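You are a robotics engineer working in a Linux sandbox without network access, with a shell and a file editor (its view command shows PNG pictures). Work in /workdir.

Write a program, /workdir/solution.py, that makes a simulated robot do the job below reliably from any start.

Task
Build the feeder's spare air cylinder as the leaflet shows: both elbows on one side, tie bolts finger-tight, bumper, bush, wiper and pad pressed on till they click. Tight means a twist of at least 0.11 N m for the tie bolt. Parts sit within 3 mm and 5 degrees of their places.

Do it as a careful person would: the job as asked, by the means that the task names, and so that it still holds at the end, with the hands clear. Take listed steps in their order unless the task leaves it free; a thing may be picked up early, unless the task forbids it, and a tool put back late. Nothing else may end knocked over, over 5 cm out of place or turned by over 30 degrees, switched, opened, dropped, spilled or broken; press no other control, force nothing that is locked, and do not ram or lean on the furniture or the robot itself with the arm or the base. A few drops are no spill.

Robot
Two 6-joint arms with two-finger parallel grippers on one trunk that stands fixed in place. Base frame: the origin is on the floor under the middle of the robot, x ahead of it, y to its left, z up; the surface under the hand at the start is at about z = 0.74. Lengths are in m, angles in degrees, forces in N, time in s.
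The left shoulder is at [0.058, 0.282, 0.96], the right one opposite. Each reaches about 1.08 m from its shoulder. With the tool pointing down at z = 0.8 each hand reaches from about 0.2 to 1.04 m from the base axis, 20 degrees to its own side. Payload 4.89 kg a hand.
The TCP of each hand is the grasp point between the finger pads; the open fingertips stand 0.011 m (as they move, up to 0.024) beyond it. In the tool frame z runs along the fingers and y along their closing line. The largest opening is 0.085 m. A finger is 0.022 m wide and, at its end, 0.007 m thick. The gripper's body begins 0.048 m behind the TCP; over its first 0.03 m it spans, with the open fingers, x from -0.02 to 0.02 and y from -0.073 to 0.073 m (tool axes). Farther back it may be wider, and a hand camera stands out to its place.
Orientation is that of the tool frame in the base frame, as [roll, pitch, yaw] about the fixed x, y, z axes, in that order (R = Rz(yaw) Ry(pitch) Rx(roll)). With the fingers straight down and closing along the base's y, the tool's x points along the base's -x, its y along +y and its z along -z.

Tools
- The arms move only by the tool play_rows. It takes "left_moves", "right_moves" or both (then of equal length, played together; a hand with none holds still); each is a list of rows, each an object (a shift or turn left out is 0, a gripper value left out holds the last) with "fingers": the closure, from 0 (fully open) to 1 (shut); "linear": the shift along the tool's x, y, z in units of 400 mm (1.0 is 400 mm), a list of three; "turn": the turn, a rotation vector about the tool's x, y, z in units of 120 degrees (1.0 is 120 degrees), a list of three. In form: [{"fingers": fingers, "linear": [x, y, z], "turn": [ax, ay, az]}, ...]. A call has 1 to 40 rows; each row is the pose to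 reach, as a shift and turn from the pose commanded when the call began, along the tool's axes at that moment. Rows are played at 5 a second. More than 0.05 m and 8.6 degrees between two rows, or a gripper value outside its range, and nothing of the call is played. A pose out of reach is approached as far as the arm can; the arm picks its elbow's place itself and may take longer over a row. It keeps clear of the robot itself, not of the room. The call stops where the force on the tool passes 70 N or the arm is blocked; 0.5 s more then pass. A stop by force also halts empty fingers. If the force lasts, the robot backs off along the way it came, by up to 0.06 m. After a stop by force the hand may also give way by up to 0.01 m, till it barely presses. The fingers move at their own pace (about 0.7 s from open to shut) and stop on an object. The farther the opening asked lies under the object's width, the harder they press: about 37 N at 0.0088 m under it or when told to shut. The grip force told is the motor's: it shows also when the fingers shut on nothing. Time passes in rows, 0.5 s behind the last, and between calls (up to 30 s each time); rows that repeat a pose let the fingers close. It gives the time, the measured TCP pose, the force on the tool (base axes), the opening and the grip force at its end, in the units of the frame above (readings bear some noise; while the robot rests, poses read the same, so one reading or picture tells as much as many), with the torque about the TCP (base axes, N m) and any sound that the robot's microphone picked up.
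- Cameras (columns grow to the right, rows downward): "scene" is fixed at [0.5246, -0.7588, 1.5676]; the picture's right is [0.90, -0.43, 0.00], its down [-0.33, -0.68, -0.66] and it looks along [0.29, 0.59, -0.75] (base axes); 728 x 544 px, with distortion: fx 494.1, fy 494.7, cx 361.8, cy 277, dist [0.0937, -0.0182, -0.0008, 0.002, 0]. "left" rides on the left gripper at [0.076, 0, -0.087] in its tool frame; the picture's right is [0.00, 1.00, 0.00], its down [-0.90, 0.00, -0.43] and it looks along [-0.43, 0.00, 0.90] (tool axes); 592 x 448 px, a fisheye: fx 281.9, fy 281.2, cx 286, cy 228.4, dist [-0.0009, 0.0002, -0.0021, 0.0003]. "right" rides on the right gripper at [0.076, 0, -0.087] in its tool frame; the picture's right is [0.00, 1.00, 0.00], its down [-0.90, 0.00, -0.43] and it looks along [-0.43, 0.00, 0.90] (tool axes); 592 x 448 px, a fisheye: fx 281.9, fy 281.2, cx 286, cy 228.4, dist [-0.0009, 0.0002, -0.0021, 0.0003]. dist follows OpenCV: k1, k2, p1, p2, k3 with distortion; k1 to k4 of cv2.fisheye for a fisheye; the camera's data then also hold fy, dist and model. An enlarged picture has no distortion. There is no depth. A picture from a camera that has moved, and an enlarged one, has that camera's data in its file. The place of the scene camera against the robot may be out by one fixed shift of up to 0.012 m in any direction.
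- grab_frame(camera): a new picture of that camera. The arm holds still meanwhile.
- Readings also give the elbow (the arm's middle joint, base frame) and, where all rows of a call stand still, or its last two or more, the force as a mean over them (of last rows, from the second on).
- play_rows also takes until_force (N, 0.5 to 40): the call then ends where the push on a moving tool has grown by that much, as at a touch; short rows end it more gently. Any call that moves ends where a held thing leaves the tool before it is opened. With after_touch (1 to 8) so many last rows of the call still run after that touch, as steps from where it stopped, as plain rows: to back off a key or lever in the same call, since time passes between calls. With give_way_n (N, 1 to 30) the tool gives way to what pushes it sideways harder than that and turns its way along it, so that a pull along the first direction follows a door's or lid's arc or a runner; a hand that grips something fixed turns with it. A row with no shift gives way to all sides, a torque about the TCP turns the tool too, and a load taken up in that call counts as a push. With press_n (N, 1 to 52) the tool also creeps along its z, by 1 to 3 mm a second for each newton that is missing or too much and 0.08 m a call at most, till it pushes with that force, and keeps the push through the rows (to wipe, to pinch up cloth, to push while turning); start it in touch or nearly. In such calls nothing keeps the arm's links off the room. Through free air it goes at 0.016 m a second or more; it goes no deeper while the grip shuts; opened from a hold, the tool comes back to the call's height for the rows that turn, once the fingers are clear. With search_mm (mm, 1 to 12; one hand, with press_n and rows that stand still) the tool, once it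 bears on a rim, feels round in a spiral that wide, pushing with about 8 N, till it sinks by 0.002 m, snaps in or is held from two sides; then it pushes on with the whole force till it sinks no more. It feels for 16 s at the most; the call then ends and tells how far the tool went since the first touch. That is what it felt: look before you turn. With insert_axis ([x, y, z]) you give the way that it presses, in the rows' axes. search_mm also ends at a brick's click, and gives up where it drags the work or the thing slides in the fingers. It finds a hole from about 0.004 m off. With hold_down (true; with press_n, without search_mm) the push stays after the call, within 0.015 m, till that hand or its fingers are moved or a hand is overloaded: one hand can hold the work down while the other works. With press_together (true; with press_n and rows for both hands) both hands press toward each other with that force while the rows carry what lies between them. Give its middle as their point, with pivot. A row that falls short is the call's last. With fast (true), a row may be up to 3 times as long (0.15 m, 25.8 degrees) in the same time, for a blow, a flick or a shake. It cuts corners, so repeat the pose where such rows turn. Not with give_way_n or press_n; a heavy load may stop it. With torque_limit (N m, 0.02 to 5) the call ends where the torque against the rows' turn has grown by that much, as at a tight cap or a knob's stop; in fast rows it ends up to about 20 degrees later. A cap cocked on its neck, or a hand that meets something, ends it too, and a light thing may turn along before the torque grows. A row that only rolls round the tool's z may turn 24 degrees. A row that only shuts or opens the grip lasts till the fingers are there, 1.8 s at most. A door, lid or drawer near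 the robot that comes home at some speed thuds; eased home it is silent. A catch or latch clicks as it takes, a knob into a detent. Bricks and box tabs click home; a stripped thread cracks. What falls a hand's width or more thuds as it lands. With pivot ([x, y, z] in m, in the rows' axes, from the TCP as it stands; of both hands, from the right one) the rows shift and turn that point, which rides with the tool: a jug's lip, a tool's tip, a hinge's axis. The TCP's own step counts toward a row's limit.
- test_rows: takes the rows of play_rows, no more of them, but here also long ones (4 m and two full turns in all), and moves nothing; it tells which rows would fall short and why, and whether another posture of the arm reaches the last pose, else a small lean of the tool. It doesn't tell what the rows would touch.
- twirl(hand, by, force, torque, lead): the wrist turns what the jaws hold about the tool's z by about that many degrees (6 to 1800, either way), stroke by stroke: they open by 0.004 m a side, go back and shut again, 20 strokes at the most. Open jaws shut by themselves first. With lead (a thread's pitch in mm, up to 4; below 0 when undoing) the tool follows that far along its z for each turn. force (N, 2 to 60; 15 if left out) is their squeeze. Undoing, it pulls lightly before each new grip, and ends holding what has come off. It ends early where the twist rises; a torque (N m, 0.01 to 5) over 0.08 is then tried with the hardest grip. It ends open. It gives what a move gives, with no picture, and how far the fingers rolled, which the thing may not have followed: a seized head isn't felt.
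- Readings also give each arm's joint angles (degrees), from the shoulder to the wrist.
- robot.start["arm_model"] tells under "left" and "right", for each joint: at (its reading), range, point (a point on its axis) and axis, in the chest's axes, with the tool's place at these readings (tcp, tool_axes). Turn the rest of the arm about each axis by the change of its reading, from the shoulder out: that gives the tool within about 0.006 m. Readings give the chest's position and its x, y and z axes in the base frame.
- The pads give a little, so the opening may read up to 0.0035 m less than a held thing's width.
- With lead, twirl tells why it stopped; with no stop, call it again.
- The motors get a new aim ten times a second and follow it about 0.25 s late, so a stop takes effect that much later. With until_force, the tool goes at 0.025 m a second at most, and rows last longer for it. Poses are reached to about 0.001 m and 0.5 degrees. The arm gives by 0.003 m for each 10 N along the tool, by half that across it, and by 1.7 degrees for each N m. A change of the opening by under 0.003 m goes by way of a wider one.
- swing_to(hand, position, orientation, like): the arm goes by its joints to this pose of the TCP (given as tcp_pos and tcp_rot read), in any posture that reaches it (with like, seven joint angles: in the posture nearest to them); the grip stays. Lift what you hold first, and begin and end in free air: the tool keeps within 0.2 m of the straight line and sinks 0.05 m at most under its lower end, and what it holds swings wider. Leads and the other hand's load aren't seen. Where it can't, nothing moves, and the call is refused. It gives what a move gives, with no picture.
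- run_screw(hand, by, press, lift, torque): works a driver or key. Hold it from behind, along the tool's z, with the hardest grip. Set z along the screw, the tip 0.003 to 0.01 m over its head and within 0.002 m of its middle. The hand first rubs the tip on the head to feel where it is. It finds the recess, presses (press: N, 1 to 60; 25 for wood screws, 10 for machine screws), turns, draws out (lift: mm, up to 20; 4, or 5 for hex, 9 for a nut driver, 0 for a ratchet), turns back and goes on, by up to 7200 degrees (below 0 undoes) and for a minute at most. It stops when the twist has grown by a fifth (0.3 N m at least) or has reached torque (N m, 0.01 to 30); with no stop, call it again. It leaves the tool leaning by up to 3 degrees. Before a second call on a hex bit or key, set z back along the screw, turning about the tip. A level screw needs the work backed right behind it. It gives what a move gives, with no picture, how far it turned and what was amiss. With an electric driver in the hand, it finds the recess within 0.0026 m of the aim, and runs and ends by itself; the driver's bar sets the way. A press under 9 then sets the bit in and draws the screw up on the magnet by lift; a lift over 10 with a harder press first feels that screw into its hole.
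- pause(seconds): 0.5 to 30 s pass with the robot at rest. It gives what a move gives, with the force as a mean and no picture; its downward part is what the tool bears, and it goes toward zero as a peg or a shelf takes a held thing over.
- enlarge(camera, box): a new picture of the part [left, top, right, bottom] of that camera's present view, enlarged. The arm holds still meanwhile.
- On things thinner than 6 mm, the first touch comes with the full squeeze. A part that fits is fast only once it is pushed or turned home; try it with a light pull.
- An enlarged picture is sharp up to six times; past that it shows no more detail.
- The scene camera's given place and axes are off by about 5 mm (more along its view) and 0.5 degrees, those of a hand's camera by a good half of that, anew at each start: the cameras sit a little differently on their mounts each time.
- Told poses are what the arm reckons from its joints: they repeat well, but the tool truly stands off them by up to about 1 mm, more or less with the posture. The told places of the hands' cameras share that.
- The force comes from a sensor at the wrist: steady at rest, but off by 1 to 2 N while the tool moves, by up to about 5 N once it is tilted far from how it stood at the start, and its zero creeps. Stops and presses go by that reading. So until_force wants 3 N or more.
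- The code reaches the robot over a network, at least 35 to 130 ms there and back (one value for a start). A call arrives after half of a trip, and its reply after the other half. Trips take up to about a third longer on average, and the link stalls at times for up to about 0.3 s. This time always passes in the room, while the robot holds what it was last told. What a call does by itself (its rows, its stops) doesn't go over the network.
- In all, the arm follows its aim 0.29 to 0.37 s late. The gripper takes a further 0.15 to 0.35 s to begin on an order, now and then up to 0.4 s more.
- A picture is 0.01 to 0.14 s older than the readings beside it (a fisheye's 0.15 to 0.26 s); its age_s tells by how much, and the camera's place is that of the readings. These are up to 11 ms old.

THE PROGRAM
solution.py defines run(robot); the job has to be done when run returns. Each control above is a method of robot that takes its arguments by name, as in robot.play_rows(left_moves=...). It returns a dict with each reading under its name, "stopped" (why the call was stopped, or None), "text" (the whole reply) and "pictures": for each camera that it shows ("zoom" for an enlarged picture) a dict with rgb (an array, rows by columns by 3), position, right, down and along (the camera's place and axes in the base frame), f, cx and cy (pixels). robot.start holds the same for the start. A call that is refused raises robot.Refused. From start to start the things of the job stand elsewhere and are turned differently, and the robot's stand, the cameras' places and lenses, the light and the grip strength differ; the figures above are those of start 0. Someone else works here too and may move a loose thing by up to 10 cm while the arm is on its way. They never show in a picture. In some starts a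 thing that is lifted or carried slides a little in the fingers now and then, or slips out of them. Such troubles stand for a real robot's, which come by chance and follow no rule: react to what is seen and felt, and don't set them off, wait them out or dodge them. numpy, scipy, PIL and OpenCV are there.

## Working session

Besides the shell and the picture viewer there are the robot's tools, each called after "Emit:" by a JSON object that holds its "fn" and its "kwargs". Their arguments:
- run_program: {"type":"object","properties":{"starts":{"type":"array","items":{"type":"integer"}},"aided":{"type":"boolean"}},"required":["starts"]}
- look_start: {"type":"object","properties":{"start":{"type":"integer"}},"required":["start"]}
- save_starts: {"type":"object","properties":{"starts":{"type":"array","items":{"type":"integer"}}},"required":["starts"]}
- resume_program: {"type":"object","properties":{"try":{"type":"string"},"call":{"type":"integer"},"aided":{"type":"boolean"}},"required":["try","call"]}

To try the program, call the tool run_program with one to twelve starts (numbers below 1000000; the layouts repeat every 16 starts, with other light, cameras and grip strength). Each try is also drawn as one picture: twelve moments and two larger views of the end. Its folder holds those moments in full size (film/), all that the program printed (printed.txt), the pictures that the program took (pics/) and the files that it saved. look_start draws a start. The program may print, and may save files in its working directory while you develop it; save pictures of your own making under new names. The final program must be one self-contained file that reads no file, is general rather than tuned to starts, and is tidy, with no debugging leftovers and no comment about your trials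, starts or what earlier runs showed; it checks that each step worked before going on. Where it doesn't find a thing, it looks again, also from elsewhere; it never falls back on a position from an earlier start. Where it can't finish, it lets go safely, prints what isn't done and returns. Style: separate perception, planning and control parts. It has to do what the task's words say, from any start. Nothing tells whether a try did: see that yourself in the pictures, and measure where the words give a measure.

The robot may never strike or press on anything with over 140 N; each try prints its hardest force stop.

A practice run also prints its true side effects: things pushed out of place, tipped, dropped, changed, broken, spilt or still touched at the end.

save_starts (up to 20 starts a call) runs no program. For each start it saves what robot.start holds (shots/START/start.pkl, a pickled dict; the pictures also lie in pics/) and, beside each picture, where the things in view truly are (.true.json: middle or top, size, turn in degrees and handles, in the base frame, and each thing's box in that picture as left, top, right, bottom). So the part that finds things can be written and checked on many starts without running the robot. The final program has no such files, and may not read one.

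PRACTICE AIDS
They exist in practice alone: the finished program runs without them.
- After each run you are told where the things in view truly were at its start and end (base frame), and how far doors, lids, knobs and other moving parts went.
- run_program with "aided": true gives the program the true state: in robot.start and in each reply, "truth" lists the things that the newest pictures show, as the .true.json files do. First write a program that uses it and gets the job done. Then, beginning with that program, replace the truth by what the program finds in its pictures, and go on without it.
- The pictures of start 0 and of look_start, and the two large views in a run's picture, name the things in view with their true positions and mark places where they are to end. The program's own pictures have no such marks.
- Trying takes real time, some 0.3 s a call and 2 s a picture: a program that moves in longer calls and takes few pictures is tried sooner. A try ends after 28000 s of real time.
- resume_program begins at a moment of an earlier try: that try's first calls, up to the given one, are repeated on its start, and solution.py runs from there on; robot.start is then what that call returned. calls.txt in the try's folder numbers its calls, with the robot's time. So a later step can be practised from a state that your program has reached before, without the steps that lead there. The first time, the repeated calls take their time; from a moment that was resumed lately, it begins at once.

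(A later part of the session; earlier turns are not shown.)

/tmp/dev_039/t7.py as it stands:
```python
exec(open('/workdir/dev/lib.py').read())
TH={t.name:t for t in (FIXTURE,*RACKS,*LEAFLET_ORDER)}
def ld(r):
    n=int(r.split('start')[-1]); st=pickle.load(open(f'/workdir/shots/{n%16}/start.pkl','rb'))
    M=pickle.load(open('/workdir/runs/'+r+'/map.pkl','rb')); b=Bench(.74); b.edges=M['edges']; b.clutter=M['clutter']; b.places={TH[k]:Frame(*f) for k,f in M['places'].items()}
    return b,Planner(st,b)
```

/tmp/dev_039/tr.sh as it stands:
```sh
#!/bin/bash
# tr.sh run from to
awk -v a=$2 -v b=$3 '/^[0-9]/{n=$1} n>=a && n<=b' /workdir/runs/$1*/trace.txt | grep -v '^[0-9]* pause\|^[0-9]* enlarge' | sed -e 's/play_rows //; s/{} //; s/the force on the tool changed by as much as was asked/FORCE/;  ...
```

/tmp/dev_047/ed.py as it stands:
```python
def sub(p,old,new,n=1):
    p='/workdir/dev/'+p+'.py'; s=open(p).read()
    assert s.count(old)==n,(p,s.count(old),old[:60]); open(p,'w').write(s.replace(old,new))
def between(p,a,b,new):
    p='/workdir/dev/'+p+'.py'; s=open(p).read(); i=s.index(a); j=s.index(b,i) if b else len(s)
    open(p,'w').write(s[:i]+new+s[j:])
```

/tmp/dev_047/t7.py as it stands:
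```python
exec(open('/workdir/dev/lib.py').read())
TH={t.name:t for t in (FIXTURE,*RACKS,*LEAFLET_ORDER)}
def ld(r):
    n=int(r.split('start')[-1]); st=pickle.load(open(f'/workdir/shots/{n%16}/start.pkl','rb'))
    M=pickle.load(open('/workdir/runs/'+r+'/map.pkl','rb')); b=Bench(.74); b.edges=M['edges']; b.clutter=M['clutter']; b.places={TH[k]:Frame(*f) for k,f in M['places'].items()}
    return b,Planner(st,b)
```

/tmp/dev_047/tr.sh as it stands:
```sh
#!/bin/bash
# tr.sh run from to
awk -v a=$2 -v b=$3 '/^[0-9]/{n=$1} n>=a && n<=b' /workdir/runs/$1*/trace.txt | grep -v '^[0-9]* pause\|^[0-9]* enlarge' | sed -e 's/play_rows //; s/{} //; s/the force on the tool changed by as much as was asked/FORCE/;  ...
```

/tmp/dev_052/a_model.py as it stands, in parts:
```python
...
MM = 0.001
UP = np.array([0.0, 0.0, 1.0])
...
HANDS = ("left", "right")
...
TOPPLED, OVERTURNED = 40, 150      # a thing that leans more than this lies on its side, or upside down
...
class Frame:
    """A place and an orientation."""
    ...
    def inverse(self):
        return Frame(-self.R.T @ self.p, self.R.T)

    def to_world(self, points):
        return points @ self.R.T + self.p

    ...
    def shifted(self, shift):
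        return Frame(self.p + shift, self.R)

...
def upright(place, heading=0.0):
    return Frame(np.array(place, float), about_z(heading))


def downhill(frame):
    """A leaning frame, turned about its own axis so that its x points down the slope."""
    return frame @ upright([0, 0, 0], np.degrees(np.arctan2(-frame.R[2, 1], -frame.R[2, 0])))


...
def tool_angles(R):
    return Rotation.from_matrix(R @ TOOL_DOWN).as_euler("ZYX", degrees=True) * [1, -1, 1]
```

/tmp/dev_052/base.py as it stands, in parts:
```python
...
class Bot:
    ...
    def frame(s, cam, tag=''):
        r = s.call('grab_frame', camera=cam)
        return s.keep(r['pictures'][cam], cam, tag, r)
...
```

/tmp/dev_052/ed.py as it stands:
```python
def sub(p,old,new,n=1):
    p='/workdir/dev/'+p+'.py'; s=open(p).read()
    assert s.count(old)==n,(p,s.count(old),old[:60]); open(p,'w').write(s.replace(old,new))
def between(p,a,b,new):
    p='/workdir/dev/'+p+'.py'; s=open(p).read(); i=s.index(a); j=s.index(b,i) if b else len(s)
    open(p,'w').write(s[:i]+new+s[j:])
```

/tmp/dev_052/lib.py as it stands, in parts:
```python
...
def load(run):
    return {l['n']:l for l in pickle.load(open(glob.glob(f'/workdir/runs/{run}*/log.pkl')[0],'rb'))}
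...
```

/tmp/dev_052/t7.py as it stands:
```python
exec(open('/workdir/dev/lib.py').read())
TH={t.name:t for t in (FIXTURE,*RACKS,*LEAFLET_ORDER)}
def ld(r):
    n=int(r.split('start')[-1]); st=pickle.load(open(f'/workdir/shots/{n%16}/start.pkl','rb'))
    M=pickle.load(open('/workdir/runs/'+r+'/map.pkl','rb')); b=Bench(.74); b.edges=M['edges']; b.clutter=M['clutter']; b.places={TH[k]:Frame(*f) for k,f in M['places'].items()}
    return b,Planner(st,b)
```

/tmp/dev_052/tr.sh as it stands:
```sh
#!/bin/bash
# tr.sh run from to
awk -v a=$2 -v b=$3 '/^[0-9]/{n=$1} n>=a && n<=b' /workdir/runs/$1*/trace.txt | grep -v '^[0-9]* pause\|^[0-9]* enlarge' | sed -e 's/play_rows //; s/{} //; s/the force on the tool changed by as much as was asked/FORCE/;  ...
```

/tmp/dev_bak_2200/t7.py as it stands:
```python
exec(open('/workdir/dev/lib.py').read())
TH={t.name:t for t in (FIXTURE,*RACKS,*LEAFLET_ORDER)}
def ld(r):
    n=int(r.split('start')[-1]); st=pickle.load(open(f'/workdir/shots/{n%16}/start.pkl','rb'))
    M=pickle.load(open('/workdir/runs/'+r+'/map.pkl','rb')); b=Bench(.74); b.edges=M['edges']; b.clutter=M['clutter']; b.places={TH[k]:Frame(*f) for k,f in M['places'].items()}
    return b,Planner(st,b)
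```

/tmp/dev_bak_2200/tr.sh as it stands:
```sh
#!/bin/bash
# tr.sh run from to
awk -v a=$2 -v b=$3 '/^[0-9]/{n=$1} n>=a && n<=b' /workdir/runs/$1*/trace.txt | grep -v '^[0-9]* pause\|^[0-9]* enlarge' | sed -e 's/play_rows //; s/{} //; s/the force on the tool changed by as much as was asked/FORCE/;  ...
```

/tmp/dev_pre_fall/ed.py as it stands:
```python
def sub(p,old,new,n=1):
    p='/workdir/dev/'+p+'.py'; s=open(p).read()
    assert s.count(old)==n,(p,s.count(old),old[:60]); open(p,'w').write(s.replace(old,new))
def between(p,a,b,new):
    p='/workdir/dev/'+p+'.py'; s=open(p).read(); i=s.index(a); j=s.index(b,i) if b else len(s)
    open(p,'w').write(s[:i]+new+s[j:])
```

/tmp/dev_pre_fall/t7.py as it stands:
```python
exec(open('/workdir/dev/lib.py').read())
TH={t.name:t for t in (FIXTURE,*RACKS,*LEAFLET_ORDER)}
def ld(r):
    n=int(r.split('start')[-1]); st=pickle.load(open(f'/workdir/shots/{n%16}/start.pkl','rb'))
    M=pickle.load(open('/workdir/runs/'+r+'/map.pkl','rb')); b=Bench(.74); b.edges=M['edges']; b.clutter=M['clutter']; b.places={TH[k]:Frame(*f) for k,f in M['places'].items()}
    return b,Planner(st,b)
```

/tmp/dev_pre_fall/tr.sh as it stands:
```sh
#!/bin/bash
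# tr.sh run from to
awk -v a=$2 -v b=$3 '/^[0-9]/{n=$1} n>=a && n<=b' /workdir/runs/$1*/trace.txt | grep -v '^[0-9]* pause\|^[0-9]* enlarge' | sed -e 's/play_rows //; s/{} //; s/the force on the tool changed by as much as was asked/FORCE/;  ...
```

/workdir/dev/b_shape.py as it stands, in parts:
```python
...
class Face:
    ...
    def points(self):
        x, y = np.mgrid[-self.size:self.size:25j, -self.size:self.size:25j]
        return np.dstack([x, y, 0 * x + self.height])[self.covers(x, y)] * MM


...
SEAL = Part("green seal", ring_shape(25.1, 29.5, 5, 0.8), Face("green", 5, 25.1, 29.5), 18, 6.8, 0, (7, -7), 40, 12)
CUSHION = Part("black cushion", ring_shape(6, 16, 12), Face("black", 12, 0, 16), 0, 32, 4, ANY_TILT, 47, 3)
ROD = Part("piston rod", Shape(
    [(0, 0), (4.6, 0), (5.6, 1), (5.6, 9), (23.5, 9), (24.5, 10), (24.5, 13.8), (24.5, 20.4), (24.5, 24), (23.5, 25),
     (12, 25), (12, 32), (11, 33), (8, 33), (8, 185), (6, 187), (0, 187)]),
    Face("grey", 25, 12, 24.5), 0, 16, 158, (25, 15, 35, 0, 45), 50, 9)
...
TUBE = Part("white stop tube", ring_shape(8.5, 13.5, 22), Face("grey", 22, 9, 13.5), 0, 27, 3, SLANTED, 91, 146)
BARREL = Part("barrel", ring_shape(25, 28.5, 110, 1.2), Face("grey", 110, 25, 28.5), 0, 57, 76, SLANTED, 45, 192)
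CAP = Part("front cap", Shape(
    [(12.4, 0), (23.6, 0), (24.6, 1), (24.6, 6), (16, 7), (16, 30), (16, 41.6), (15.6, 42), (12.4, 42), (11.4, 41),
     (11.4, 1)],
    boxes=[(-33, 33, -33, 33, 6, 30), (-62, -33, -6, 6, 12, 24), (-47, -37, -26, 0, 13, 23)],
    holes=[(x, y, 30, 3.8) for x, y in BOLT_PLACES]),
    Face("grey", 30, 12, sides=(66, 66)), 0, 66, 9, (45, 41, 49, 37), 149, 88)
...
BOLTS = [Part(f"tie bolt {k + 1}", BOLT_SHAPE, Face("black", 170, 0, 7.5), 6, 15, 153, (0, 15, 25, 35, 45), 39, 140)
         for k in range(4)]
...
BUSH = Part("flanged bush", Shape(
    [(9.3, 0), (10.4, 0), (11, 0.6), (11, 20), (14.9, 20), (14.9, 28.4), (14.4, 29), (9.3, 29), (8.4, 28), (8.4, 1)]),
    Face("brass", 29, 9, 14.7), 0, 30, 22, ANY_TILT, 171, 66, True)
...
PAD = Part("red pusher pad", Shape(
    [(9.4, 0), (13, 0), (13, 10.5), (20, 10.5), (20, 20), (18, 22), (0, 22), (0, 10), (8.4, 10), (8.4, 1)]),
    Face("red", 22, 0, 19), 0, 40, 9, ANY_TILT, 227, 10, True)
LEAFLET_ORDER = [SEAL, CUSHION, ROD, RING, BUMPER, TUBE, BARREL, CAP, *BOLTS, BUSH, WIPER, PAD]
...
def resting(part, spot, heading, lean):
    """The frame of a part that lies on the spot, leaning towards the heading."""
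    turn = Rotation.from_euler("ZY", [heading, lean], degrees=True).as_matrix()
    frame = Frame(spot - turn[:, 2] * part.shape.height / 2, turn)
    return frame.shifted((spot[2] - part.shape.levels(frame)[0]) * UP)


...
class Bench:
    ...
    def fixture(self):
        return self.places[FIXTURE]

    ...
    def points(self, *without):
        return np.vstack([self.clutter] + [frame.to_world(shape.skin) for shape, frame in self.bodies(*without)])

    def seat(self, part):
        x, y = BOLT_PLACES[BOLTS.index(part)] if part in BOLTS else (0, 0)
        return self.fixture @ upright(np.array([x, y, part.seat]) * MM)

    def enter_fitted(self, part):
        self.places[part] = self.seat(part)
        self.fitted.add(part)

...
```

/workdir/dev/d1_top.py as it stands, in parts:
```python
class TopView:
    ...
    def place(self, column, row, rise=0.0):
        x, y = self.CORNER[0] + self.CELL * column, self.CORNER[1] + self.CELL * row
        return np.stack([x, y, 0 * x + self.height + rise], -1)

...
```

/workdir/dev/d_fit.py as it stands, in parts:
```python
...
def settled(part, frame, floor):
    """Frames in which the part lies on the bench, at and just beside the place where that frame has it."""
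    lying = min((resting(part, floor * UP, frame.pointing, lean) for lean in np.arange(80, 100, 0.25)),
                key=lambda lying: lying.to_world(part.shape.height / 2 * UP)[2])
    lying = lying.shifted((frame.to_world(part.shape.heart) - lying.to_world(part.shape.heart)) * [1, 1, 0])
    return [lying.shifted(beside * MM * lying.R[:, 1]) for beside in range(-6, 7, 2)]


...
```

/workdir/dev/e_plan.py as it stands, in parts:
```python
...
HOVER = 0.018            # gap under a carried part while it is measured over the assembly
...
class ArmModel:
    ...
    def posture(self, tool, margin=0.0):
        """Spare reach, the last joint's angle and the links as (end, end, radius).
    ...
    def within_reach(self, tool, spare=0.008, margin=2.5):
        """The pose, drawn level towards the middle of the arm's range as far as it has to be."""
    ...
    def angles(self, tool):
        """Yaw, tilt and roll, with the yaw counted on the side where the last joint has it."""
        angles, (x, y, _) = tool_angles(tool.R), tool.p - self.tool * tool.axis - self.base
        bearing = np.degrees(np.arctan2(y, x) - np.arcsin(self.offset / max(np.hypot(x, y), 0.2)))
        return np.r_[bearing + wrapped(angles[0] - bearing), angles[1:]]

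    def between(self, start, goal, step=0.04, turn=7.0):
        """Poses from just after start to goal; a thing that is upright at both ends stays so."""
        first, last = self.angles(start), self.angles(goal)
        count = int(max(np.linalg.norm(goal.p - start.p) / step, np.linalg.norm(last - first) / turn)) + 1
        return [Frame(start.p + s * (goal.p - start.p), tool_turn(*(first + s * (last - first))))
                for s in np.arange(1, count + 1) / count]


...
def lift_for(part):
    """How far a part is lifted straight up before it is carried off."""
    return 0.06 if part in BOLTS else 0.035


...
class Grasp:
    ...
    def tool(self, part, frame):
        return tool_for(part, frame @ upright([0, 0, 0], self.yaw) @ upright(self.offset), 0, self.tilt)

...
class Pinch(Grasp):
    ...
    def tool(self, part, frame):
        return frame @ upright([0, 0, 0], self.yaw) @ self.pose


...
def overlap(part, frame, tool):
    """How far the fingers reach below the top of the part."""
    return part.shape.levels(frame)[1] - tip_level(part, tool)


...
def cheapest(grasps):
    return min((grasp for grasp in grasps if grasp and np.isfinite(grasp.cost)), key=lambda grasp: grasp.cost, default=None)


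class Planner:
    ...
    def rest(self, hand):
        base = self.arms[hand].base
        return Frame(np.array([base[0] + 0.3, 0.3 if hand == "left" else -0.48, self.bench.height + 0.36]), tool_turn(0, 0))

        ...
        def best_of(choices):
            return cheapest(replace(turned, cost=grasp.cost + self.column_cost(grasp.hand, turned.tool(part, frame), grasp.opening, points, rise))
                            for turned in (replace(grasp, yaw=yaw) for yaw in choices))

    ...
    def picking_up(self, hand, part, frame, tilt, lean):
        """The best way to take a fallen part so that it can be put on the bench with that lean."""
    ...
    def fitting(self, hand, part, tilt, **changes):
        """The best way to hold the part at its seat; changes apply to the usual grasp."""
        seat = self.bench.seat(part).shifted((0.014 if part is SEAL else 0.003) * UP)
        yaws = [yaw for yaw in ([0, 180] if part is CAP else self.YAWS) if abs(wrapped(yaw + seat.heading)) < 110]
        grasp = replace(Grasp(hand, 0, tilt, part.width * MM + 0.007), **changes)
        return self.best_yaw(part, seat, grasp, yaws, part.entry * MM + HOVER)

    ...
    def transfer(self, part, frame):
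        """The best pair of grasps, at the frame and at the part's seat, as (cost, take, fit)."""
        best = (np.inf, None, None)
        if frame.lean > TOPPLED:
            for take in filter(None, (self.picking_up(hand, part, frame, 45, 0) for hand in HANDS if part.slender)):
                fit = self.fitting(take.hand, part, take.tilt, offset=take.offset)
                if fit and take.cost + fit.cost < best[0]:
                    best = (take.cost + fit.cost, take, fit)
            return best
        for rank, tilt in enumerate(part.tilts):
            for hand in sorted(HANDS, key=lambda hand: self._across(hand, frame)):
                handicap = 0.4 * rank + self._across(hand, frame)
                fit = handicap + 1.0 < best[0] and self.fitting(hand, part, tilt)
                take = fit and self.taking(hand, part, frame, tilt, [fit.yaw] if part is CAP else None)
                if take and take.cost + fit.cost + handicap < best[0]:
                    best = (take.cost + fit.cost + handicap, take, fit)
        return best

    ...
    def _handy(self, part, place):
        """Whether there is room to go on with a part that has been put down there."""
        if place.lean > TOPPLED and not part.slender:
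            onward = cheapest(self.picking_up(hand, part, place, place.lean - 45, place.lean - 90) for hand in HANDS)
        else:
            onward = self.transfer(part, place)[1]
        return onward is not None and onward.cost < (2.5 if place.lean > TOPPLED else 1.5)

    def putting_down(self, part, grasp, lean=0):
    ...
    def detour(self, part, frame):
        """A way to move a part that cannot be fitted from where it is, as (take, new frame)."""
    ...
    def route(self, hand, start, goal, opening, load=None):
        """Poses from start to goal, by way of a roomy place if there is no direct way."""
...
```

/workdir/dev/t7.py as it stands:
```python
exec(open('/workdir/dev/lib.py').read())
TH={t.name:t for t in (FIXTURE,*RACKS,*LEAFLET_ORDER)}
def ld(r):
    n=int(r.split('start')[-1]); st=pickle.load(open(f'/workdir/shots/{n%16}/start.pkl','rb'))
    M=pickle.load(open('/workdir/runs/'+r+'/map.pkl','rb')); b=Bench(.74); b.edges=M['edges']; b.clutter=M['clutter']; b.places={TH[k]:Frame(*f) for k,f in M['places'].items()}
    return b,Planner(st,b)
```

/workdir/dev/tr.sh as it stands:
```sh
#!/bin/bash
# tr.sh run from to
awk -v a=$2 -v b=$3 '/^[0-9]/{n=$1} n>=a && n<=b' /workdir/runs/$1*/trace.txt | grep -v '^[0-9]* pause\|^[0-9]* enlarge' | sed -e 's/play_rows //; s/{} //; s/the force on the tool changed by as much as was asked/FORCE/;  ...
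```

```bash
cd /workdir; grep -n "def resting" -A14 dev/*.py | grep -v "^dev/\(old\|solution\|x\|t\|f[0-9]\)" | head -40; grep -n "leans\|def pointing\|def heading\|def lean" dev/[a-g]*_*.py; ls runs/054_start30 runs/054_start32; dev/tr.sh 054_start30 247 253 260
```

```text
dev/b_shape.py:230:def resting(part, spot, heading, lean):
dev/b_shape.py-231-    """The frame of a part that lies on the spot, leaning towards the heading."""
dev/b_shape.py-232-    turn = Rotation.from_euler("ZY", [heading, lean], degrees=True).as_matrix()
dev/b_shape.py-233-    frame = Frame(spot - turn[:, 2] * part.shape.height / 2, turn)
dev/b_shape.py-234-    return frame.shifted((spot[2] - part.shape.levels(frame)[0]) * UP)
dev/b_shape.py-235-
dev/b_shape.py-236-
dev/b_shape.py-237-def fingertip(opening):
dev/b_shape.py-238-    """How far the fingertips stand beyond the TCP."""
dev/b_shape.py-239-    return np.sqrt(0.0572 ** 2 - (opening / 2 - 0.0055) ** 2) - 0.0329
dev/b_shape.py-240-
dev/b_shape.py-241-
dev/b_shape.py-242-class Gripper:
dev/b_shape.py-243-    """The fingers and their links at one opening, as boxes in the tool frame."""
dev/b_shape.py-244-
dev/a_model.py:25:TOPPLED, OVERTURNED = 40, 150      # a thing that leans more than this lies on its side, or upside down
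dev/a_model.py:81:    def lean(self):
dev/a_model.py:85:    def heading(self):
dev/a_model.py:89:    def pointing(self):
dev/a_model.py:90:        """The heading towards which it leans."""
dev/b_shape.py:139:    def headings(self):
dev/d2_eyes.py:3:def leanings(frame, *angles):
dev/e_plan.py:205:    """A grasp with the ends of the pads on the part's axis, and with a level closing line if the part leans."""
runs/054_start30:
calls.txt
film
film.png
log.pkl
map.pkl
map2.pkl
map3.pkl
map4.pkl
map5.pkl
pics
printed.txt
solution.py
trace.txt

runs/054_start32:
calls.txt
film
film.png
log.pkl
map.pkl
map2.pkl
map3.pkl
map4.pkl
map5.pkl
pics
printed.txt
solution.py
trace.txt
247 l n=9 t=550.5 [0.5581, 0.2552, 0.8305] [-179.8, 0.1, 79.9] F[-0.1, -0.3, 0.4] T[0.04, -0.02, 0.02] o=0.0852 g=0.0 
## [249] EXAMINE piston rod [0.558, 0.258, 0.764] mid=[0.482, 0.255, 0.757] lean=96 head=-1 ([0.482, 0.255, 0.757], 96)
250 l n=24 t=587.1 [0.3603, 0.3003, 1.0999] [179.9, 0.1, 179.9] F[-0.1, 0.2, 0.3] T[0.0, -0.03, 0.02] o=0.0852 g=0.0 
251 r n=1 t=589.0 [0.3602, -0.48, 1.1006] [179.8, 0.2, 179.8] F[-0.7, 0.1, -0.1] T[-0.03, -0.09, -0.02] o=0.0268 g=0.0 
## [251] PRINT Trying again: there is no clear way for the hand.
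252 l n=10 t=592.6 [0.6319, 0.3298, 1.0894] [179.9, 0.0, 179.9] F[-0.1, 0.2, 0.3] T[0.01, -0.03, 0.01] o=0.0852 g=0.1 
```

```bash
cd /workdir; sed -n 1,130p dev/b_shape.py
```

```text
def in_boxes(points, boxes):
    inside = np.zeros(points.shape[:-1], bool)
    for box in boxes:
        inside |= ((points > box[:, 0]) & (points < box[:, 1])).all(-1)
    return inside


def box_surface(box, spacing):
    ticks = [np.linspace(low, high, int((high - low) / spacing) + 2) for low, high in box]
    grid = np.stack(np.meshgrid(*ticks), -1).reshape(-1, 3)
    return grid[~in_boxes(grid, [box + np.array([1e-6, -1e-6])])]


class Shape:
    """A thing as a turned profile (r, z; anticlockwise) and boxes, given in mm.

    Its origin is the middle of its foot. The first box is its main block, holes (x, y, z, r) are
    circles on faces that look up, and marks (r, z) are lines round its wall. Its stout portion lies
    within bulk of the point heart.
    """

    def __init__(self, profile, boxes=(), holes=(), marks=()):
        self.profile = np.array(profile, float) * MM
        self.boxes = np.array(boxes, float).reshape(-1, 3, 2) * MM
        self.radius, self.height = self.profile.max(0)
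        widest = self.profile[self.profile[:, 0] > 0.6 * self.radius, 1]
        self.heart = (widest.min() + widest.max()) / 2 * UP
        self.bulk, self.extent = np.hypot(self.radius, np.ptp(widest) / 2), np.inf
        self.reversible = sorted(profile) == sorted((r, round(self.height / MM - z, 3)) for r, z in profile)
        self.section = np.zeros((int(self.height / 1e-4) + 3, int(self.radius / 1e-4) + 3), np.uint8)
        cv2.fillPoly(self.section, [np.round(self.profile / 1e-4).astype(np.int32)], 1)
        self.section = cv2.erode(self.section, np.ones((3, 3), np.uint8))
        sides = list(zip(self.profile, np.roll(self.profile, -1, axis=0)))
        self.walls = [(a[0], a[1], b[1]) for a, b in sides if a[0] == b[0] and b[1] - a[1] > 2 * MM]
        edges = list(self._rims()) + list(self._box_edges()) + list(self._holes(holes)) + list(self._marks(marks))
        self.edges = [np.vstack(column) for column in zip(*edges)]
        skin = [self._circle(r, z, int(r / (0.6 * MM)) + 1)[0] for a, b in sides
                for r, z in np.linspace(a, b, int(np.linalg.norm(b - a) / (5 * MM)) + 1, endpoint=False)
                if np.linalg.norm(b - a) > 1.5 * MM]
        self.skin = np.vstack(skin + [box_surface(box, 6 * MM) for box in self.boxes])
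        self.span = np.hypot(self.skin[:, 0], self.skin[:, 1]).max()

    @staticmethod
    def _circle(r, z, count):
        a = np.linspace(0, 2 * np.pi, count, endpoint=False)
        outward = np.c_[np.cos(a), np.sin(a), 0 * a]
        return r * outward + z * UP, outward

    def _rims(self):
        """Edges as (points, tangents, normals of the face on one side, normals of the other)."""
        normals = unit(np.roll(self.profile, -1, axis=0) - self.profile)[:, ::-1] * [1, -1]
        for (r, z), before, after in zip(self.profile, np.roll(normals, 1, axis=0), normals):
            if r > 0:
                points, out = self._circle(r, z, int(14 + 2 * r / MM))
                yield points, np.cross(UP, out), before[0] * out + before[1] * UP, after[0] * out + after[1] * UP

    def _holes(self, holes):
        for x, y, z, r in np.array(holes, float).reshape(-1, 4) * MM:
            points, out = self._circle(r, z, 24)
            yield points + [x, y, 0], np.cross(UP, out), 0 * out + UP, 0 * out - UP

    def _marks(self, marks):
        for r, z in np.array(marks, float).reshape(-1, 2) * MM:
            points, out = self._circle(r, z, 60)
            yield points, np.cross(UP, out), out, 0 * out

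    def _box_edges(self):
        for (_, half_x), (_, half_y), (low, high) in self.boxes[:1]:
            half = np.array([half_x, half_y, 0])
            for side in range(4):
                out, along, _ = about_z(90 * side).T
                run = np.linspace(-0.94, 0.94, 24)[:, None] * half * along
                rise = np.linspace(low + 2 * MM, high - 2 * MM, 8)[:, None] * UP
                for points, *directions in ((half * out + run + high * UP, along, out, UP),
                                            (half * out + run + low * UP, along, out, -UP),
                                            (half * (out + along) + rise, UP, out, along)):
                    yield (points, *(0 * points + d for d in directions))

    def levels(self, frame):
        """The heights of its lowest and highest points at that frame."""
        heights = frame.to_world(self.skin)[:, 2]
        return heights.min(), heights.max()

    def contains(self, points):
        r = np.round(np.hypot(points[..., 0], points[..., 1]) / 1e-4).astype(int)
        z = np.round(points[..., 2] / 1e-4).astype(int)
        rows, columns = self.section.shape
        inside = (z >= 0) & (self.section[np.clip(z, 0, rows - 1), np.minimum(r, columns - 1)] > 0)
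        return inside | in_boxes(points, self.boxes)

    def outline(self, eye):
        """Points and tangents of the edges that face eye, and which of them are contours."""
        points, tangents, first, second = self.edges
        facing = [((eye - points) * normals).sum(1) > 0 for normals in (first, second)]
        shown = facing[0] | facing[1]
        found = [(points[shown], tangents[shown], (facing[0] ^ facing[1])[shown])]
        away, bearing = np.hypot(eye[0], eye[1]), np.arctan2(eye[1], eye[0])
        for r, low, high in self.walls:
            if away > 1.5 * r:
                z = np.linspace(low + 0.5 * MM, high - 0.5 * MM, int(np.clip((high - low) / MM, 4, 70)))
                for a in (bearing - np.arccos(r / away), bearing + np.arccos(r / away)):
                    line = np.c_[r * np.cos(a) + 0 * z, r * np.sin(a) + 0 * z, z]
                    found.append((line, 0 * line + UP, np.ones(len(z), bool)))
        columns = [np.concatenate(column) for column in zip(*found)]
        return [column[np.linalg.norm(columns[0] - self.heart, axis=1) < self.extent] for column in columns]

    def portion(self, beyond):
        """The same shape with no edges but those of its stout portion and that far beyond it."""
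        portion = copy(self)
        portion.extent = self.bulk + beyond
        return portion


def ring_shape(inner, outer, height, lead=1.0, edge=0.4):
    return Shape([(inner + lead, 0), (outer - edge, 0), (outer, edge), (outer, height - edge),
                  (outer - edge, height), (inner + lead, height), (inner, height - lead), (inner, lead)])


def block_shape(length, width, height):
    return Shape([(0, 0), (2, 0), (2, 2), (0, 2)], [(-length / 2, length / 2, -width / 2, width / 2, 0, height)])


@dataclass(frozen=True)
class Face:
    """The level face by which a thing is known from above: a ring, or a rectangle; in mm."""
    colour: str
    height: float
    inner: float = 0
```

```bash
cd /workdir; sed -n 130,236p dev/b_shape.py; grep -n "def measure_fallen" -B32 -A42 dev/d_fit.py
```

```text
    inner: float = 0
    outer: float = np.inf
    sides: tuple = (np.inf, np.inf)

    @property
    def size(self):
        return min(self.outer, np.hypot(*self.sides) / 2)

    @property
    def headings(self):
        if np.isfinite(self.outer):
            return [0.0]
        return np.arange(0, 90 if self.sides[0] == self.sides[1] else 180, np.degrees(6 / self.size))

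    def covers(self, x, y):
        r = np.hypot(x, y)
        return (r >= self.inner) & (r <= self.outer) & (abs(x) <= self.sides[0] / 2) & (abs(y) <= self.sides[1] / 2)

    def points(self):
        x, y = np.mgrid[-self.size:self.size:25j, -self.size:self.size:25j]
        return np.dstack([x, y, 0 * x + self.height])[self.covers(x, y)] * MM


@dataclass(frozen=True, eq=False)
class Thing:
    name: str
    shape: Shape
    face: Face
    foot: float        # height of its foot over the bench where it is laid out; all heights in mm


@dataclass(frozen=True, eq=False)
class Part(Thing):
    width: float       # across the place where it is gripped
    grip: float        # height of the fingers' lowest point over its foot
    tilts: tuple       # tilts of the hand that keep it clear of the rod, best first
    seat: float        # height of its foot over the bench when fitted
    entry: float       # height over the seat at which it first meets the assembly
    clicks: bool = False

    @property
    def slender(self):
        return self.shape.height > 5 * self.shape.radius


BOLT_PLACES = [(24, 24), (-24, -24), (24, -24), (-24, 24)]

FIXTURE = Thing("fixture", Shape(
    [(0, 40), (24.6, 40), (24.6, 49), (23.6, 50), (17.5, 50), (16.5, 49), (16.5, 47), (0, 47)],
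    boxes=[(-33, 33, -33, 33, 12, 40), (-55, 55, -76, 76, 0, 12), (-18, 18, -49, 49, 12, 26),
           (-62, -33, -6, 6, 21, 33), (-47, -37, -26, 0, 22, 32)],
    holes=[(x, y, 40, 4.0) for x, y in BOLT_PLACES]), Face("slate", 12, 52, sides=(110, 152)), 0)
PEG_BOARD = Thing("peg board", block_shape(280, 72, 12), Face("wood", 12, sides=(280, 72)), 0)
HOLDER = Thing("bolt holder", block_shape(180, 56, 50), Face("wood", 50, sides=(180, 56)), 0)
STAND = Thing("piston stand", block_shape(72, 72, 16), Face("wood", 16, 7, sides=(72, 72)), 0)
RACKS = (PEG_BOARD, HOLDER, STAND)
HOLDER_HOLES = (-67.5, -22.5, 22.5, 67.5)

ANY_TILT, SLANTED = (0, 15, 25, 35, 5, -3, -8), (45, 41, 49)

SEAL = Part("green seal", ring_shape(25.1, 29.5, 5, 0.8), Face("green", 5, 25.1, 29.5), 18, 6.8, 0, (7, -7), 40, 12)
CUSHION = Part("black cushion", ring_shape(6, 16, 12), Face("black", 12, 0, 16), 0, 32, 4, ANY_TILT, 47, 3)
ROD = Part("piston rod", Shape(
    [(0, 0), (4.6, 0), (5.6, 1), (5.6, 9), (23.5, 9), (24.5, 10), (24.5, 13.8), (24.5, 20.4), (24.5, 24), (23.5, 25),
     (12, 25), (12, 32), (11, 33), (8, 33), (8, 185), (6, 187), (0, 187)]),
    Face("grey", 25, 12, 24.5), 0, 16, 158, (25, 15, 35, 0, 45), 50, 9)
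RING = Part("brown sensing ring", ring_shape(12.5, 22, 8), Face("brown", 8, 13, 22), 18, 44, 1, SLANTED, 75, 162)
BUMPER = Part("orange bumper", ring_shape(8.4, 20, 8), Face("orange", 8, 9, 20), 18, 40, 1, SLANTED, 83, 154, True)
TUBE = Part("white stop tube", ring_shape(8.5, 13.5, 22), Face("grey", 22, 9, 13.5), 0, 27, 3, SLANTED, 91, 146)
BARREL = Part("barrel", ring_shape(25, 28.5, 110, 1.2), Face("grey", 110, 25, 28.5), 0, 57, 76, SLANTED, 45, 192)
CAP = Part("front cap", Shape(
    [(12.4, 0), (23.6, 0), (24.6, 1), (24.6, 6), (16, 7), (16, 30), (16, 41.6), (15.6, 42), (12.4, 42), (11.4, 41),
     (11.4, 1)],
    boxes=[(-33, 33, -33, 33, 6, 30), (-62, -33, -6, 6, 12, 24), (-47, -37, -26, 0, 13, 23)],
    holes=[(x, y, 30, 3.8) for x, y in BOLT_PLACES]),
    Face("grey", 30, 12, sides=(66, 66)), 0, 66, 9, (45, 41, 49, 37), 149, 88)
CAP_BLOCK = block_shape(66, 66, 30)
CAP_COLLAR = np.array([(-38, -25, 18), (-46, -25, 18), (-42, -25, 14), (-42, -25, 22)]) * MM
BOLT_SHAPE = Shape([(0, 0), (2.95, 0), (2.95, 144), (7.5, 144), (7.5, 170), (2.7, 170), (2.7, 166), (0, 166)],
                   marks=[(2.95, 0), (2.95, 15.5)])
BOLTS = [Part(f"tie bolt {k + 1}", BOLT_SHAPE, Face("black", 170, 0, 7.5), 6, 15, 153, (0, 15, 25, 35, 45), 39, 140)
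         for k in range(4)]
LYING_SHANK = Face("grey", 5, sides=(144, 6))
BUSH = Part("flanged bush", Shape(
    [(9.3, 0), (10.4, 0), (11, 0.6), (11, 20), (14.9, 20), (14.9, 28.4), (14.4, 29), (9.3, 29), (8.4, 28), (8.4, 1)]),
    Face("brass", 29, 9, 14.7), 0, 30, 22, ANY_TILT, 171, 66, True)
WIPER = Part("blue wiper", ring_shape(8.3, 14.5, 8), Face("blue", 8, 9, 14.5), 18, 29, 2.2, ANY_TILT, 200, 37, True)
PAD = Part("red pusher pad", Shape(
    [(9.4, 0), (13, 0), (13, 10.5), (20, 10.5), (20, 20), (18, 22), (0, 22), (0, 10), (8.4, 10), (8.4, 1)]),
    Face("red", 22, 0, 19), 0, 40, 9, ANY_TILT, 227, 10, True)

LEAFLET_ORDER = [SEAL, CUSHION, ROD, RING, BUMPER, TUBE, BARREL, CAP, *BOLTS, BUSH, WIPER, PAD]
CLICKED_BENEATH = {TUBE: [BUMPER], WIPER: [BUSH], PAD: [BUSH, WIPER]}


def reversed_ends(part, frame):
    """The frame of a part in the same place, but with its top where its foot was."""
    return frame.nudged([0, 0, part.shape.height, np.pi, 0, 0])


def resting(part, spot, heading, lean):
    """The frame of a part that lies on the spot, leaning towards the heading."""
    turn = Rotation.from_euler("ZY", [heading, lean], degrees=True).as_matrix()
    frame = Frame(spot - turn[:, 2] * part.shape.height / 2, turn)
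    return frame.shifted((spot[2] - part.shape.levels(frame)[0]) * UP)


325-        for turn, score in zip(turns, scores):
326-            frame = Frame(spot - turn @ shape.heart, turn)
327-            outline = Outline(view, shape, frame)
328-            pixels, normals = outline.drawn(frame)
329-            offsets = np.round((pixels - view.project(spot)) * shrink).astype(int)
330-            half = np.abs(offsets).max(initial=1)
331-            stencil = np.zeros((2 * half + 1, 2 * half + 1, 2), np.float32)
332-            np.add.at(stencil, tuple(offsets.T[::-1] + half), outline.doubled(normals) / (len(outline) + 30))
333-            score += weight * view.sample(sum(map(cv2.filter2D, field, (-1, -1), cv2.split(stencil))), places)
334-    scores = scores.reshape(len(turns), -1)
335-    return [Frame(hearts.reshape(-1, 3)[scores[k].argmax()] - turns[k] @ shape.heart, turns[k])
336-            for k in np.argsort(-scores.max(1))[:6]]
337-
338-
339-def agreement(views, shape, frame, others):
340-    """How well the edges in the views run along the outline of the shape at that frame; about 0 by chance."""
341-    total, weight = 0.0, 100.0
342-    for outline in filter(len, (Outline(view, shape, frame, others) for view in views)):
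343-        pixels, normals = outline.drawn(frame)
344-        total += (outline.view.sample(edge_field(outline.view.tones, 3), pixels) * outline.doubled(normals)).sum()
345-        weight += np.linalg.norm(outline.doubled(normals), axis=1).sum()
346-    return total / weight
347-
348-
349-def settled(part, frame, floor):
350-    """Frames in which the part lies on the bench, at and just beside the place where that frame has it."""
351-    lying = min((resting(part, floor * UP, frame.pointing, lean) for lean in np.arange(80, 100, 0.25)),
352-                key=lambda lying: lying.to_world(part.shape.height / 2 * UP)[2])
353-    lying = lying.shifted((frame.to_world(part.shape.heart) - lying.to_world(part.shape.heart)) * [1, 1, 0])
354-    return [lying.shifted(beside * MM * lying.R[:, 1]) for beside in range(-6, 7, 2)]
355-
356-
357:def measure_fallen(views, part, spot, bench, topward):
358-    """The frame at which the part lies near the spot, whichever way up; None if it is not there.
359-
360-    Of two ends that look alike, the one that lies topward counts as the top.
361-    """
362-    def rated(frame):
363-        return agreement(views, part.shape, frame, others), frame
364-
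365-    def best_of(fits):
366-        return max(fits, key=lambda fit: fit[0])[1]
367-
368-    others, fits = bench.bodies(part), []
369-    for frame in rough_fits(views, part, spot, others):
370-        for beyond in (0.015, 0.02, 0.06, 1.0):
371-            frame = measure(views, part.shape.portion(beyond), [frame], FALLEN, 0.002, others).frame
372-        fits.append(rated(frame))
373-    for frame in settled(part, best_of(fits), bench.height) if part.slender else ():
374-        fits.append(rated(measure(views, part.shape, [frame], LYING, 0, others).frame))
375-    frame = best_of([(0.3, None)] + [fit for fit in fits if part.shape.levels(fit[1])[0] > bench.height - 3 * MM])
376-    if frame and part.shape.reversible and frame.axis @ topward < 0:
377-        frame = reversed_ends(part, frame)
378-    if frame and part is CAP:
379-        frame = turned_to_elbow(views, part, frame)
380-    if frame and frame.lean < 3:
381-        return upright(frame.p, frame.heading)
382-    return frame if part is CAP else frame and downhill(frame)
```

```bash
cd /workdir; export OMP_NUM_THREADS=1; cat dev/lib.py | head -30; cat > dev/f22.py <<'E'
exec(open('/workdir/dev/t7.py').read())
def ld2(r,m):
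    b,P=ld(r); M=pickle.load(open(f'/workdir/runs/{r}/{m}.pkl','rb')); b.clutter=M['clutter']; b.places={TH[k]:Frame(*f) for k,f in M['places'].items()}; b.fitted={SEAL,CUSHION}; return b,P
def rod(x,y,h):
    f=resting(ROD,np.array([x,y,.74]),h,96); return f
b,P=ld2('054_start30','map4')
f=rod(0.482,0.255,179); print(f.heading,f.lean, f.to_world(ROD.shape.heart)); f=downhill(f); print(f.heading)
b.places[ROD]=f
c,take,fit=P.transfer(ROD,f); print(c,take,fit)
t=take.tool(ROD,f); print(t.p,tool_angles(t.R),P.arms['left'].posture(t)[:2], overlap(ROD,f,t))
g=t.shifted((overlap(ROD,f,t)+0.028)*UP); print(P.arms['left'].posture(g)); 
for hand in HANDS:
    print(P.route(take.hand,P.rest(take.hand),g,take.opening) is not None)
E
python3 dev/f22.py
```

```text
import pickle,sys,glob,json,time
for f in 'a_model b_shape d_fit d1_top d2_eyes e_plan f_ctrl g_job rec dbg'.split(): exec(open(f'/workdir/dev/{f}.py').read())
def load(run):
    return {l['n']:l for l in pickle.load(open(glob.glob(f'/workdir/runs/{run}*/log.pkl')[0],'rb'))}
def toolof(l,h): return Frame(np.array(l['readings'][h+'_tcp_pos']),Rotation.from_euler('xyz',l['readings'][h+'_tcp_rot'],degrees=True).as_matrix())
def viewof(l,mounts):
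    p=dict(l,rgb=cv2.imdecode(l['jpg'],1)); h=l['cam']; tool=toolof(l,h)
    fr=Frame(tool.to_world(CAMERA_PLACE),told_frame(p).R).nudged(mounts[h])
    return View(p,h,fr,(Gripper(l['readings'][h+'_opening'],0.7*MM),tool)),tool
Z6={h:np.zeros(6) for h in HANDS}
def truths(L):
    T={}
    for l in L.values():
        for t in l.get('truth') or []: T[(t['name'],round(t['centre'][1],2) if t['name']=='tie bolt' else 0)]=t
    out={}; k=0
    for (n,_),t in T.items():
        c=np.array(t['centre']); c[2]=t['foot_top_z'][0]
        if n=='tie bolt': k+=1; n=f'tie bolt {k}'
        out[n]=(upright(c,t['yaw']+90)@upright([0.0145,0,0]) if n=='front cap' else upright(c,t['yaw']),t)
    return out
-0.9999999999999959 95.99999999998796 [0.558 0.254 0.766]
-0.9999999999999959
1.7147633188035802 Grasp(hand='right', yaw=0, tilt=45, opening=0.027, cost=np.float64(1.7143042838682978), offset=(np.float64(1.3918162658690253e-05), np.float64(0.0), np.float64(-0.1035702673487627))) Grasp(hand='right', yaw=np.int64(30), tilt=45, opening=0.023, cost=np.float64(0.0004590349352824093), offset=(np.float64(1.3918162658690253e-05), np.float64(0.0), np.float64(-0.1035702673487627)))Traceback (most recent call last):
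  File "/workdir/dev/f22.py", line 10, in <module>
    t=take.tool(ROD,f); print(t.p,tool_angles(t.R),P.arms['left'].posture(t)[:2], overlap(ROD,f,t))
                                                   ~~~~~~~~~~~~~~~~~~~~~~~~~^^^^
TypeError: 'NoneType' object is not subscriptable
```

```bash
cd /workdir; export OMP_NUM_THREADS=1; python3 - <<'E'
src=open('/workdir/dev/f22.py').read().split("t=take.tool")[0]
exec(src)
A=P.arms['right']
t=take.tool(ROD,f); print(t.p,tool_angles(t.R),A.posture(t)[:2], overlap(ROD,f,t),A.angles(t))
g=t.shifted((overlap(ROD,f,t)+0.028)*UP); print(A.posture(g)[:2]); 
g2=A.within_reach(g,0.004); print(g2.p-g.p)
print(P.route(take.hand,P.rest(take.hand),g,take.opening) is not None)
s=P.rest('right')
over=[pose.shifted((1.1-pose.p[2])*UP) for pose in (s,g)]
for pose in A.between(*over)+A.between(over[1],g):
    w=A.within_reach(pose,0.004,0); print(pose.p,A.angles(pose), w and np.linalg.norm(w.p-pose.p))
E
```

```text
-0.9999999999999959 95.99999999998796 [0.558 0.254 0.766]
-0.9999999999999959
1.7147633188035802 Grasp(hand='right', yaw=0, tilt=45, opening=0.027, cost=np.float64(1.7143042838682978), offset=(np.float64(1.3918162658690253e-05), np.float64(0.0), np.float64(-0.1035702673487627))) Grasp(hand='right', yaw=np.int64(30), tilt=45, opening=0.023, cost=np.float64(0.0004590349352824093), offset=(np.float64(1.3918162658690253e-05), np.float64(0.0), np.float64(-0.1035702673487627)))
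[0.495 0.255 0.768] [179. -51.   0.] (np.float64(0.1864589965218808), np.float64(-132.21179030977294)) 0.04604951712179073 [179. -51.   0.]
(np.float64(0.19289692194053032), np.float64(-132.21179030977294))
[0. 0. 0.]
False
[ 0.365 -0.453  1.1  ] [ 6.63  -1.889  0.   ] 0.0
[ 0.37  -0.426  1.1  ] [13.259 -3.778  0.   ] 0.0
[ 0.375 -0.398  1.1  ] [19.889 -5.667 -0.   ] 0.0
[ 0.38  -0.371  1.1  ] [26.519 -7.556 -0.   ] 0.0
[ 0.385 -0.344  1.1  ] [33.148 -9.444  0.   ] 0.0
[ 0.39  -0.317  1.1  ] [ 39.778 -11.333  -0.   ] 0.0
[ 0.395 -0.29   1.1  ] [ 46.407 -13.222   0.   ] 0.0
[ 0.4   -0.262  1.1  ] [ 53.037 -15.111  -0.   ] 0.0
[ 0.405 -0.235  1.1  ] [ 59.667 -17.      0.   ] 0.0
[ 0.41  -0.208  1.1  ] [ 66.296 -18.889   0.   ] 0.0
[ 0.415 -0.181  1.1  ] [ 72.926 -20.778   0.   ] 0.0
[ 0.42  -0.153  1.1  ] [ 79.556 -22.667  -0.   ] 0.0
[ 0.425 -0.126  1.1  ] [ 86.185 -24.556   0.   ] 0.0
[ 0.43  -0.099  1.1  ] [ 92.815 -26.444  -0.   ] 0.0
[ 0.435 -0.072  1.1  ] [ 99.444 -28.333   0.   ] 0.0
[ 0.44  -0.045  1.1  ] [106.074 -30.222   0.   ] 0.0
[ 0.445 -0.017  1.1  ] [112.704 -32.111   0.   ] 0.0
[0.45 0.01 1.1 ] [119.333 -34.      0.   ] 0.0
[0.455 0.037 1.1  ] [125.963 -35.889   0.   ] 0.0
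[0.46  0.064 1.1  ] [132.593 -37.778   0.   ] 0.0
[0.465 0.091 1.1  ] [139.222 -39.667   0.   ] 0.0
[0.47  0.119 1.1  ] [145.852 -41.556   0.   ] 0.0
[0.475 0.146 1.1  ] [152.481 -43.444   0.   ] 0.0
[0.48  0.173 1.1  ] [159.111 -45.333   0.   ] 0.0
[0.485 0.2   1.1  ] [165.741 -47.222   0.   ] 0.0
[0.49  0.228 1.1  ] [172.37  -49.111   0.   ] 0.0
[0.495 0.255 1.1  ] [179. -51.   0.] 0.0
[0.495 0.255 1.063] [179. -51.   0.] 0.0
[0.495 0.255 1.026] [179. -51.   0.] 0.0
[0.495 0.255 0.99 ] [179. -51.   0.] 0.0
[0.495 0.255 0.953] [179. -51.   0.] 0.0
[0.495 0.255 0.916] [179. -51.   0.] 0.0
[0.495 0.255 0.879] [179. -51.   0.] 0.0
[0.495 0.255 0.842] [179. -51.   0.] 0.0
```

```bash
cd /workdir; export OMP_NUM_THREADS=1; python3 - <<'E'
exec(open('/workdir/dev/ed.py').read())
sub('d_fit','''def settled(part, frame, floor):
    """Frames in which the part lies on the bench, at and just beside the place where that frame has it."""
    lying = min((resting(part, floor * UP, frame.pointing, lean) for lean in np.arange(80, 100, 0.25)),
                key=lambda lying: lying.to_world(part.shape.height / 2 * UP)[2])
    lying = lying.shifted((frame.to_world(part.shape.heart) - lying.to_world(part.shape.heart)) * [1, 1, 0])
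    return [lying.shifted(beside * MM * lying.R[:, 1]) for beside in range(-6, 7, 2)]
''','''def settled(part, frame, floor, beside=0.0, turn=0.0):
    """How a slender part comes to lie on the bench where that frame has it, or that far beside it and turned."""
    lying = min((resting(part, floor * UP, frame.pointing + turn, lean) for lean in np.arange(80, 100, 0.25)),
                key=lambda lying: lying.to_world(part.shape.height / 2 * UP)[2])
    away = frame.to_world(part.shape.heart) - lying.to_world(part.shape.heart)
    return lying.shifted(away * [1, 1, 0] + beside * lying.R[:, 1])
''')
sub('d_fit','''    for frame in settled(part, best_of(fits), bench.height) if part.slender else ():
''','''    for frame in [settled(part, best_of(fits), bench.height, beside * MM) for beside in range(-6, 7, 2) if part.slender]:
''')
sub('e_plan','''        if place.lean > TOPPLED and not part.slender:
            onward = cheapest(self.picking_up(hand, part, place, place.lean - 45, place.lean - 90) for hand in HANDS)
        else:
            onward = self.transfer(part, place)[1]
        return onward is not None and onward.cost < (2.5 if place.lean > TOPPLED else 1.5)
''','''        if place.lean < TOPPLED:
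            grasps = [self.transfer(part, place)[1]]
        elif part.slender:
            grasps = (self.transfer(part, settled(part, place, self.bench.height, turn=turn))[1] for turn in (-6, 6))
        else:
            grasps = [cheapest(self.picking_up(hand, part, place, place.lean - 45, place.lean - 90) for hand in HANDS)]
        return all(grasp and grasp.cost < (2.5 if place.lean > TOPPLED else 1.5) for grasp in grasps)
''')
sub('e_plan','''                fit = self.fitting(take.hand, part, take.tilt, offset=take.offset)
                if fit and take.cost''','''                way = self.route(take.hand, self.rest(take.hand), take.tool(part, frame).shifted(0.07 * UP), take.opening)
                fit = way and self.fitting(take.hand, part, take.tilt, offset=take.offset)
                if fit and take.cost''')
E
cat > dev/f22.py <<'E'
exec(open('/workdir/dev/t7.py').read())
def ld2(r,m):
    b,P=ld(r); M=pickle.load(open(f'/workdir/runs/{r}/{m}.pkl','rb')); b.clutter=M['clutter']; b.places={TH[k]:Frame(*f) for k,f in M['places'].items()}; b.fitted={SEAL,CUSHION}; return b,P
def chain(b,P,part,f):
    for k in range(3):
        b.places[part]=f; t=time.time()
        c,take,fit=P.transfer(part,f)
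        if take:
            print('  take',take.hand,round(c,2),round(time.time()-t,1))
            tool=take.tool(part,f); hold=tool.inverse()@f; seat=b.seat(part)@upright([0,0,0],fit.yaw-take.yaw)
            goal=seat.shifted((part.entry*MM+HOVER)*UP)@hold.inverse()
            del b.places[part]
            print('  route on',P.route(take.hand,tool.shifted(lift_for(part)*UP),P.arms[take.hand].within_reach(goal,.004),.016,(part.shape,hold)) is not None); return
        d=P.detour(part,f)
        if not d: print('  none'); return
        print('  detour',d[0].hand,d[0].tilt,d[1].to_world(part.shape.height/2*UP),d[1].pointing,round(time.time()-t,1))
        f=downhill(settled(part,d[1],.74))
if __name__=='__main__':
  for r,x,y,h in [('054_start30',.482,.255,179),('054_start30',.863,.043,-101),('054_start32',.572,-.353,-30),('054_start32',.939,-.017,26)]:
    b,P=ld2(r,'map4'); print(r,x,y,h); chain(b,P,ROD,downhill(resting(ROD,np.array([x,y,.74]),h,96)))
E
python3 dev/f22.py
```

```text
054_start30 0.482 0.255 179
  detour left -120 [0.476 0.262 0.764] 150.0 4.0
  take left 0.66 1.1
  route on True
054_start30 0.863 0.043 -101
  detour left -135 [0.476 0.262 0.764] 150.0 3.6
  take left 0.66 1.1
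  route on True
054_start32 0.572 -0.353 -30
  detour right 60 [ 0.574 -0.346  0.764] -59.99999999999999 0.8
  take right 0.18 0.2
  route on True
054_start32 0.939 -0.017 26
  detour right 105 [ 0.574 -0.346  0.764] -59.99999999999999 0.8
  take right 0.18 0.2
  route on True
```

```bash
cd /workdir; export OMP_NUM_THREADS=1; cat > dev/f23.py <<'E'
exec(open('/workdir/dev/t7.py').read())
rng=np.random.default_rng(int(sys.argv[1]))
def trav(P,hand,a,g,op,load=None):
    g=P.arms[hand].within_reach(g,.004)
    return g is not None and P.route(hand,a,g,op,load) is not None
def chain(b,P,part,f):
    out=[]
    for k in range(5):
        b.places[part]=f
        c,take,fit=P.transfer(part,f)
        if take: dest=b.seat(part)@upright([0,0,0],fit.yaw-take.yaw); up=part.entry*MM+HOVER
        else:
            d=P.detour(part,f)
            if not d: return out+['NONE']
            take,dest=d; up=lift_for(part)
        tool=take.tool(part,f); hold=tool.inverse()@f
        if not trav(P,take.hand,P.rest(take.hand),tool.shifted((overlap(part,f,tool)+.028)*UP),take.opening): return out+['NOWAY-IN '+take.hand]
        del b.places[part]
        if not trav(P,take.hand,tool.shifted(lift_for(part)*UP),dest.shifted(up*UP)@hold.inverse(),part.width*MM,(part.shape,hold)): return out+['NOWAY-ON '+take.hand]
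        if fit: return out+['ok']
        out.append(type(take).__name__[0]+str(int(round(dest.lean))))
        f=downhill(settled(part,dest,.74)) if part.slender and dest.lean>40 else dest if part is CAP or dest.lean<3 else downhill(dest)
        b.places[part]=f
        if not trav(P,take.hand,(dest@hold.inverse()).shifted(.06*UP),P.rest(take.hand),take.opening): return out+['NOWAY-OUT']
    return out+['LOOP']
t0=time.time(); n=0
while time.time()-t0<float(sys.argv[2]):
    r=f'052_start{rng.integers(124,136)}'; b,P=ld(r)
    part=[ROD,ROD,BOLTS[0],BOLTS[2],BARREL,TUBE,BUSH,PAD,CAP,CUSHION][rng.integers(10)]
    for p in LEAFLET_ORDER[:LEAFLET_ORDER.index(part)]: b.enter_fitted(p)
    o=b.places.pop(part).p; s=rng.uniform(); spot=o*s+(1-s)*b.fixture.p+rng.normal(0,.07,3); spot[2]=.74
    lean=90 if part.slender else rng.choice([0,180] if part is CAP else [0,90,180] if part in (BUSH,PAD) else [0,90])
    f=resting(part,spot,rng.uniform(-180,180),lean)
    if part.slender: f=settled(part,f,.74)
    if part is not CAP and lean: f=downhill(f)
    if cKDTree(b.points()[:,:2]).query(f.to_world(part.shape.skin)[:,:2])[0].min()<.006: continue
    t=time.time(); res=chain(b,P,part,f); n+=1
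    print('' if res[-1]=='ok' else '!!',r,part.name,spot[:2],lean,round(f.pointing),res,round(time.time()-t),flush=True)
E
(python3 dev/f23.py 1 280 > /tmp/o1.txt 2>&1 &  python3 dev/f23.py 2 280 > /tmp/o2.txt 2>&1; wait); cat /tmp/o1.txt /tmp/o2.txt | wc -l; grep -h '!!\|Error' /tmp/o1.txt /tmp/o2.txt; tail -3 /tmp/o1.txt
```

```text
72
KeyError: Part(name='tie bolt 3', shape=<__main__.Shape object at 0x7f7fc3132430>, face=Face(colour='black', height=170, inner=0, outer=7.5, sides=(inf, inf)), foot=6, width=15, grip=153, tilts=(0, 15, 25, 35, 45), seat=39, entry=140, clicks=False)
KeyError: Part(name='tie bolt 3', shape=<__main__.Shape object at 0x7fe0e1d42430>, face=Face(colour='black', height=170, inner=0, outer=7.5, sides=(inf, inf)), foot=6, width=15, grip=153, tilts=(0, 15, 25, 35, 45), seat=39, entry=140, clicks=False)
    o=b.places.pop(part).p; s=rng.uniform(); spot=o*s+(1-s)*b.fixture.p+rng.normal(0,.07,3); spot[2]=.74
      ~~~~~~~~~~~~^^^^^^
KeyError: Part(name='tie bolt 3', shape=<__main__.Shape object at 0x7f7fc3132430>, face=Face(colour='black', height=170, inner=0, outer=7.5, sides=(inf, inf)), foot=6, width=15, grip=153, tilts=(0, 15, 25, 35, 45), seat=39, entry=140, clicks=False)
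```

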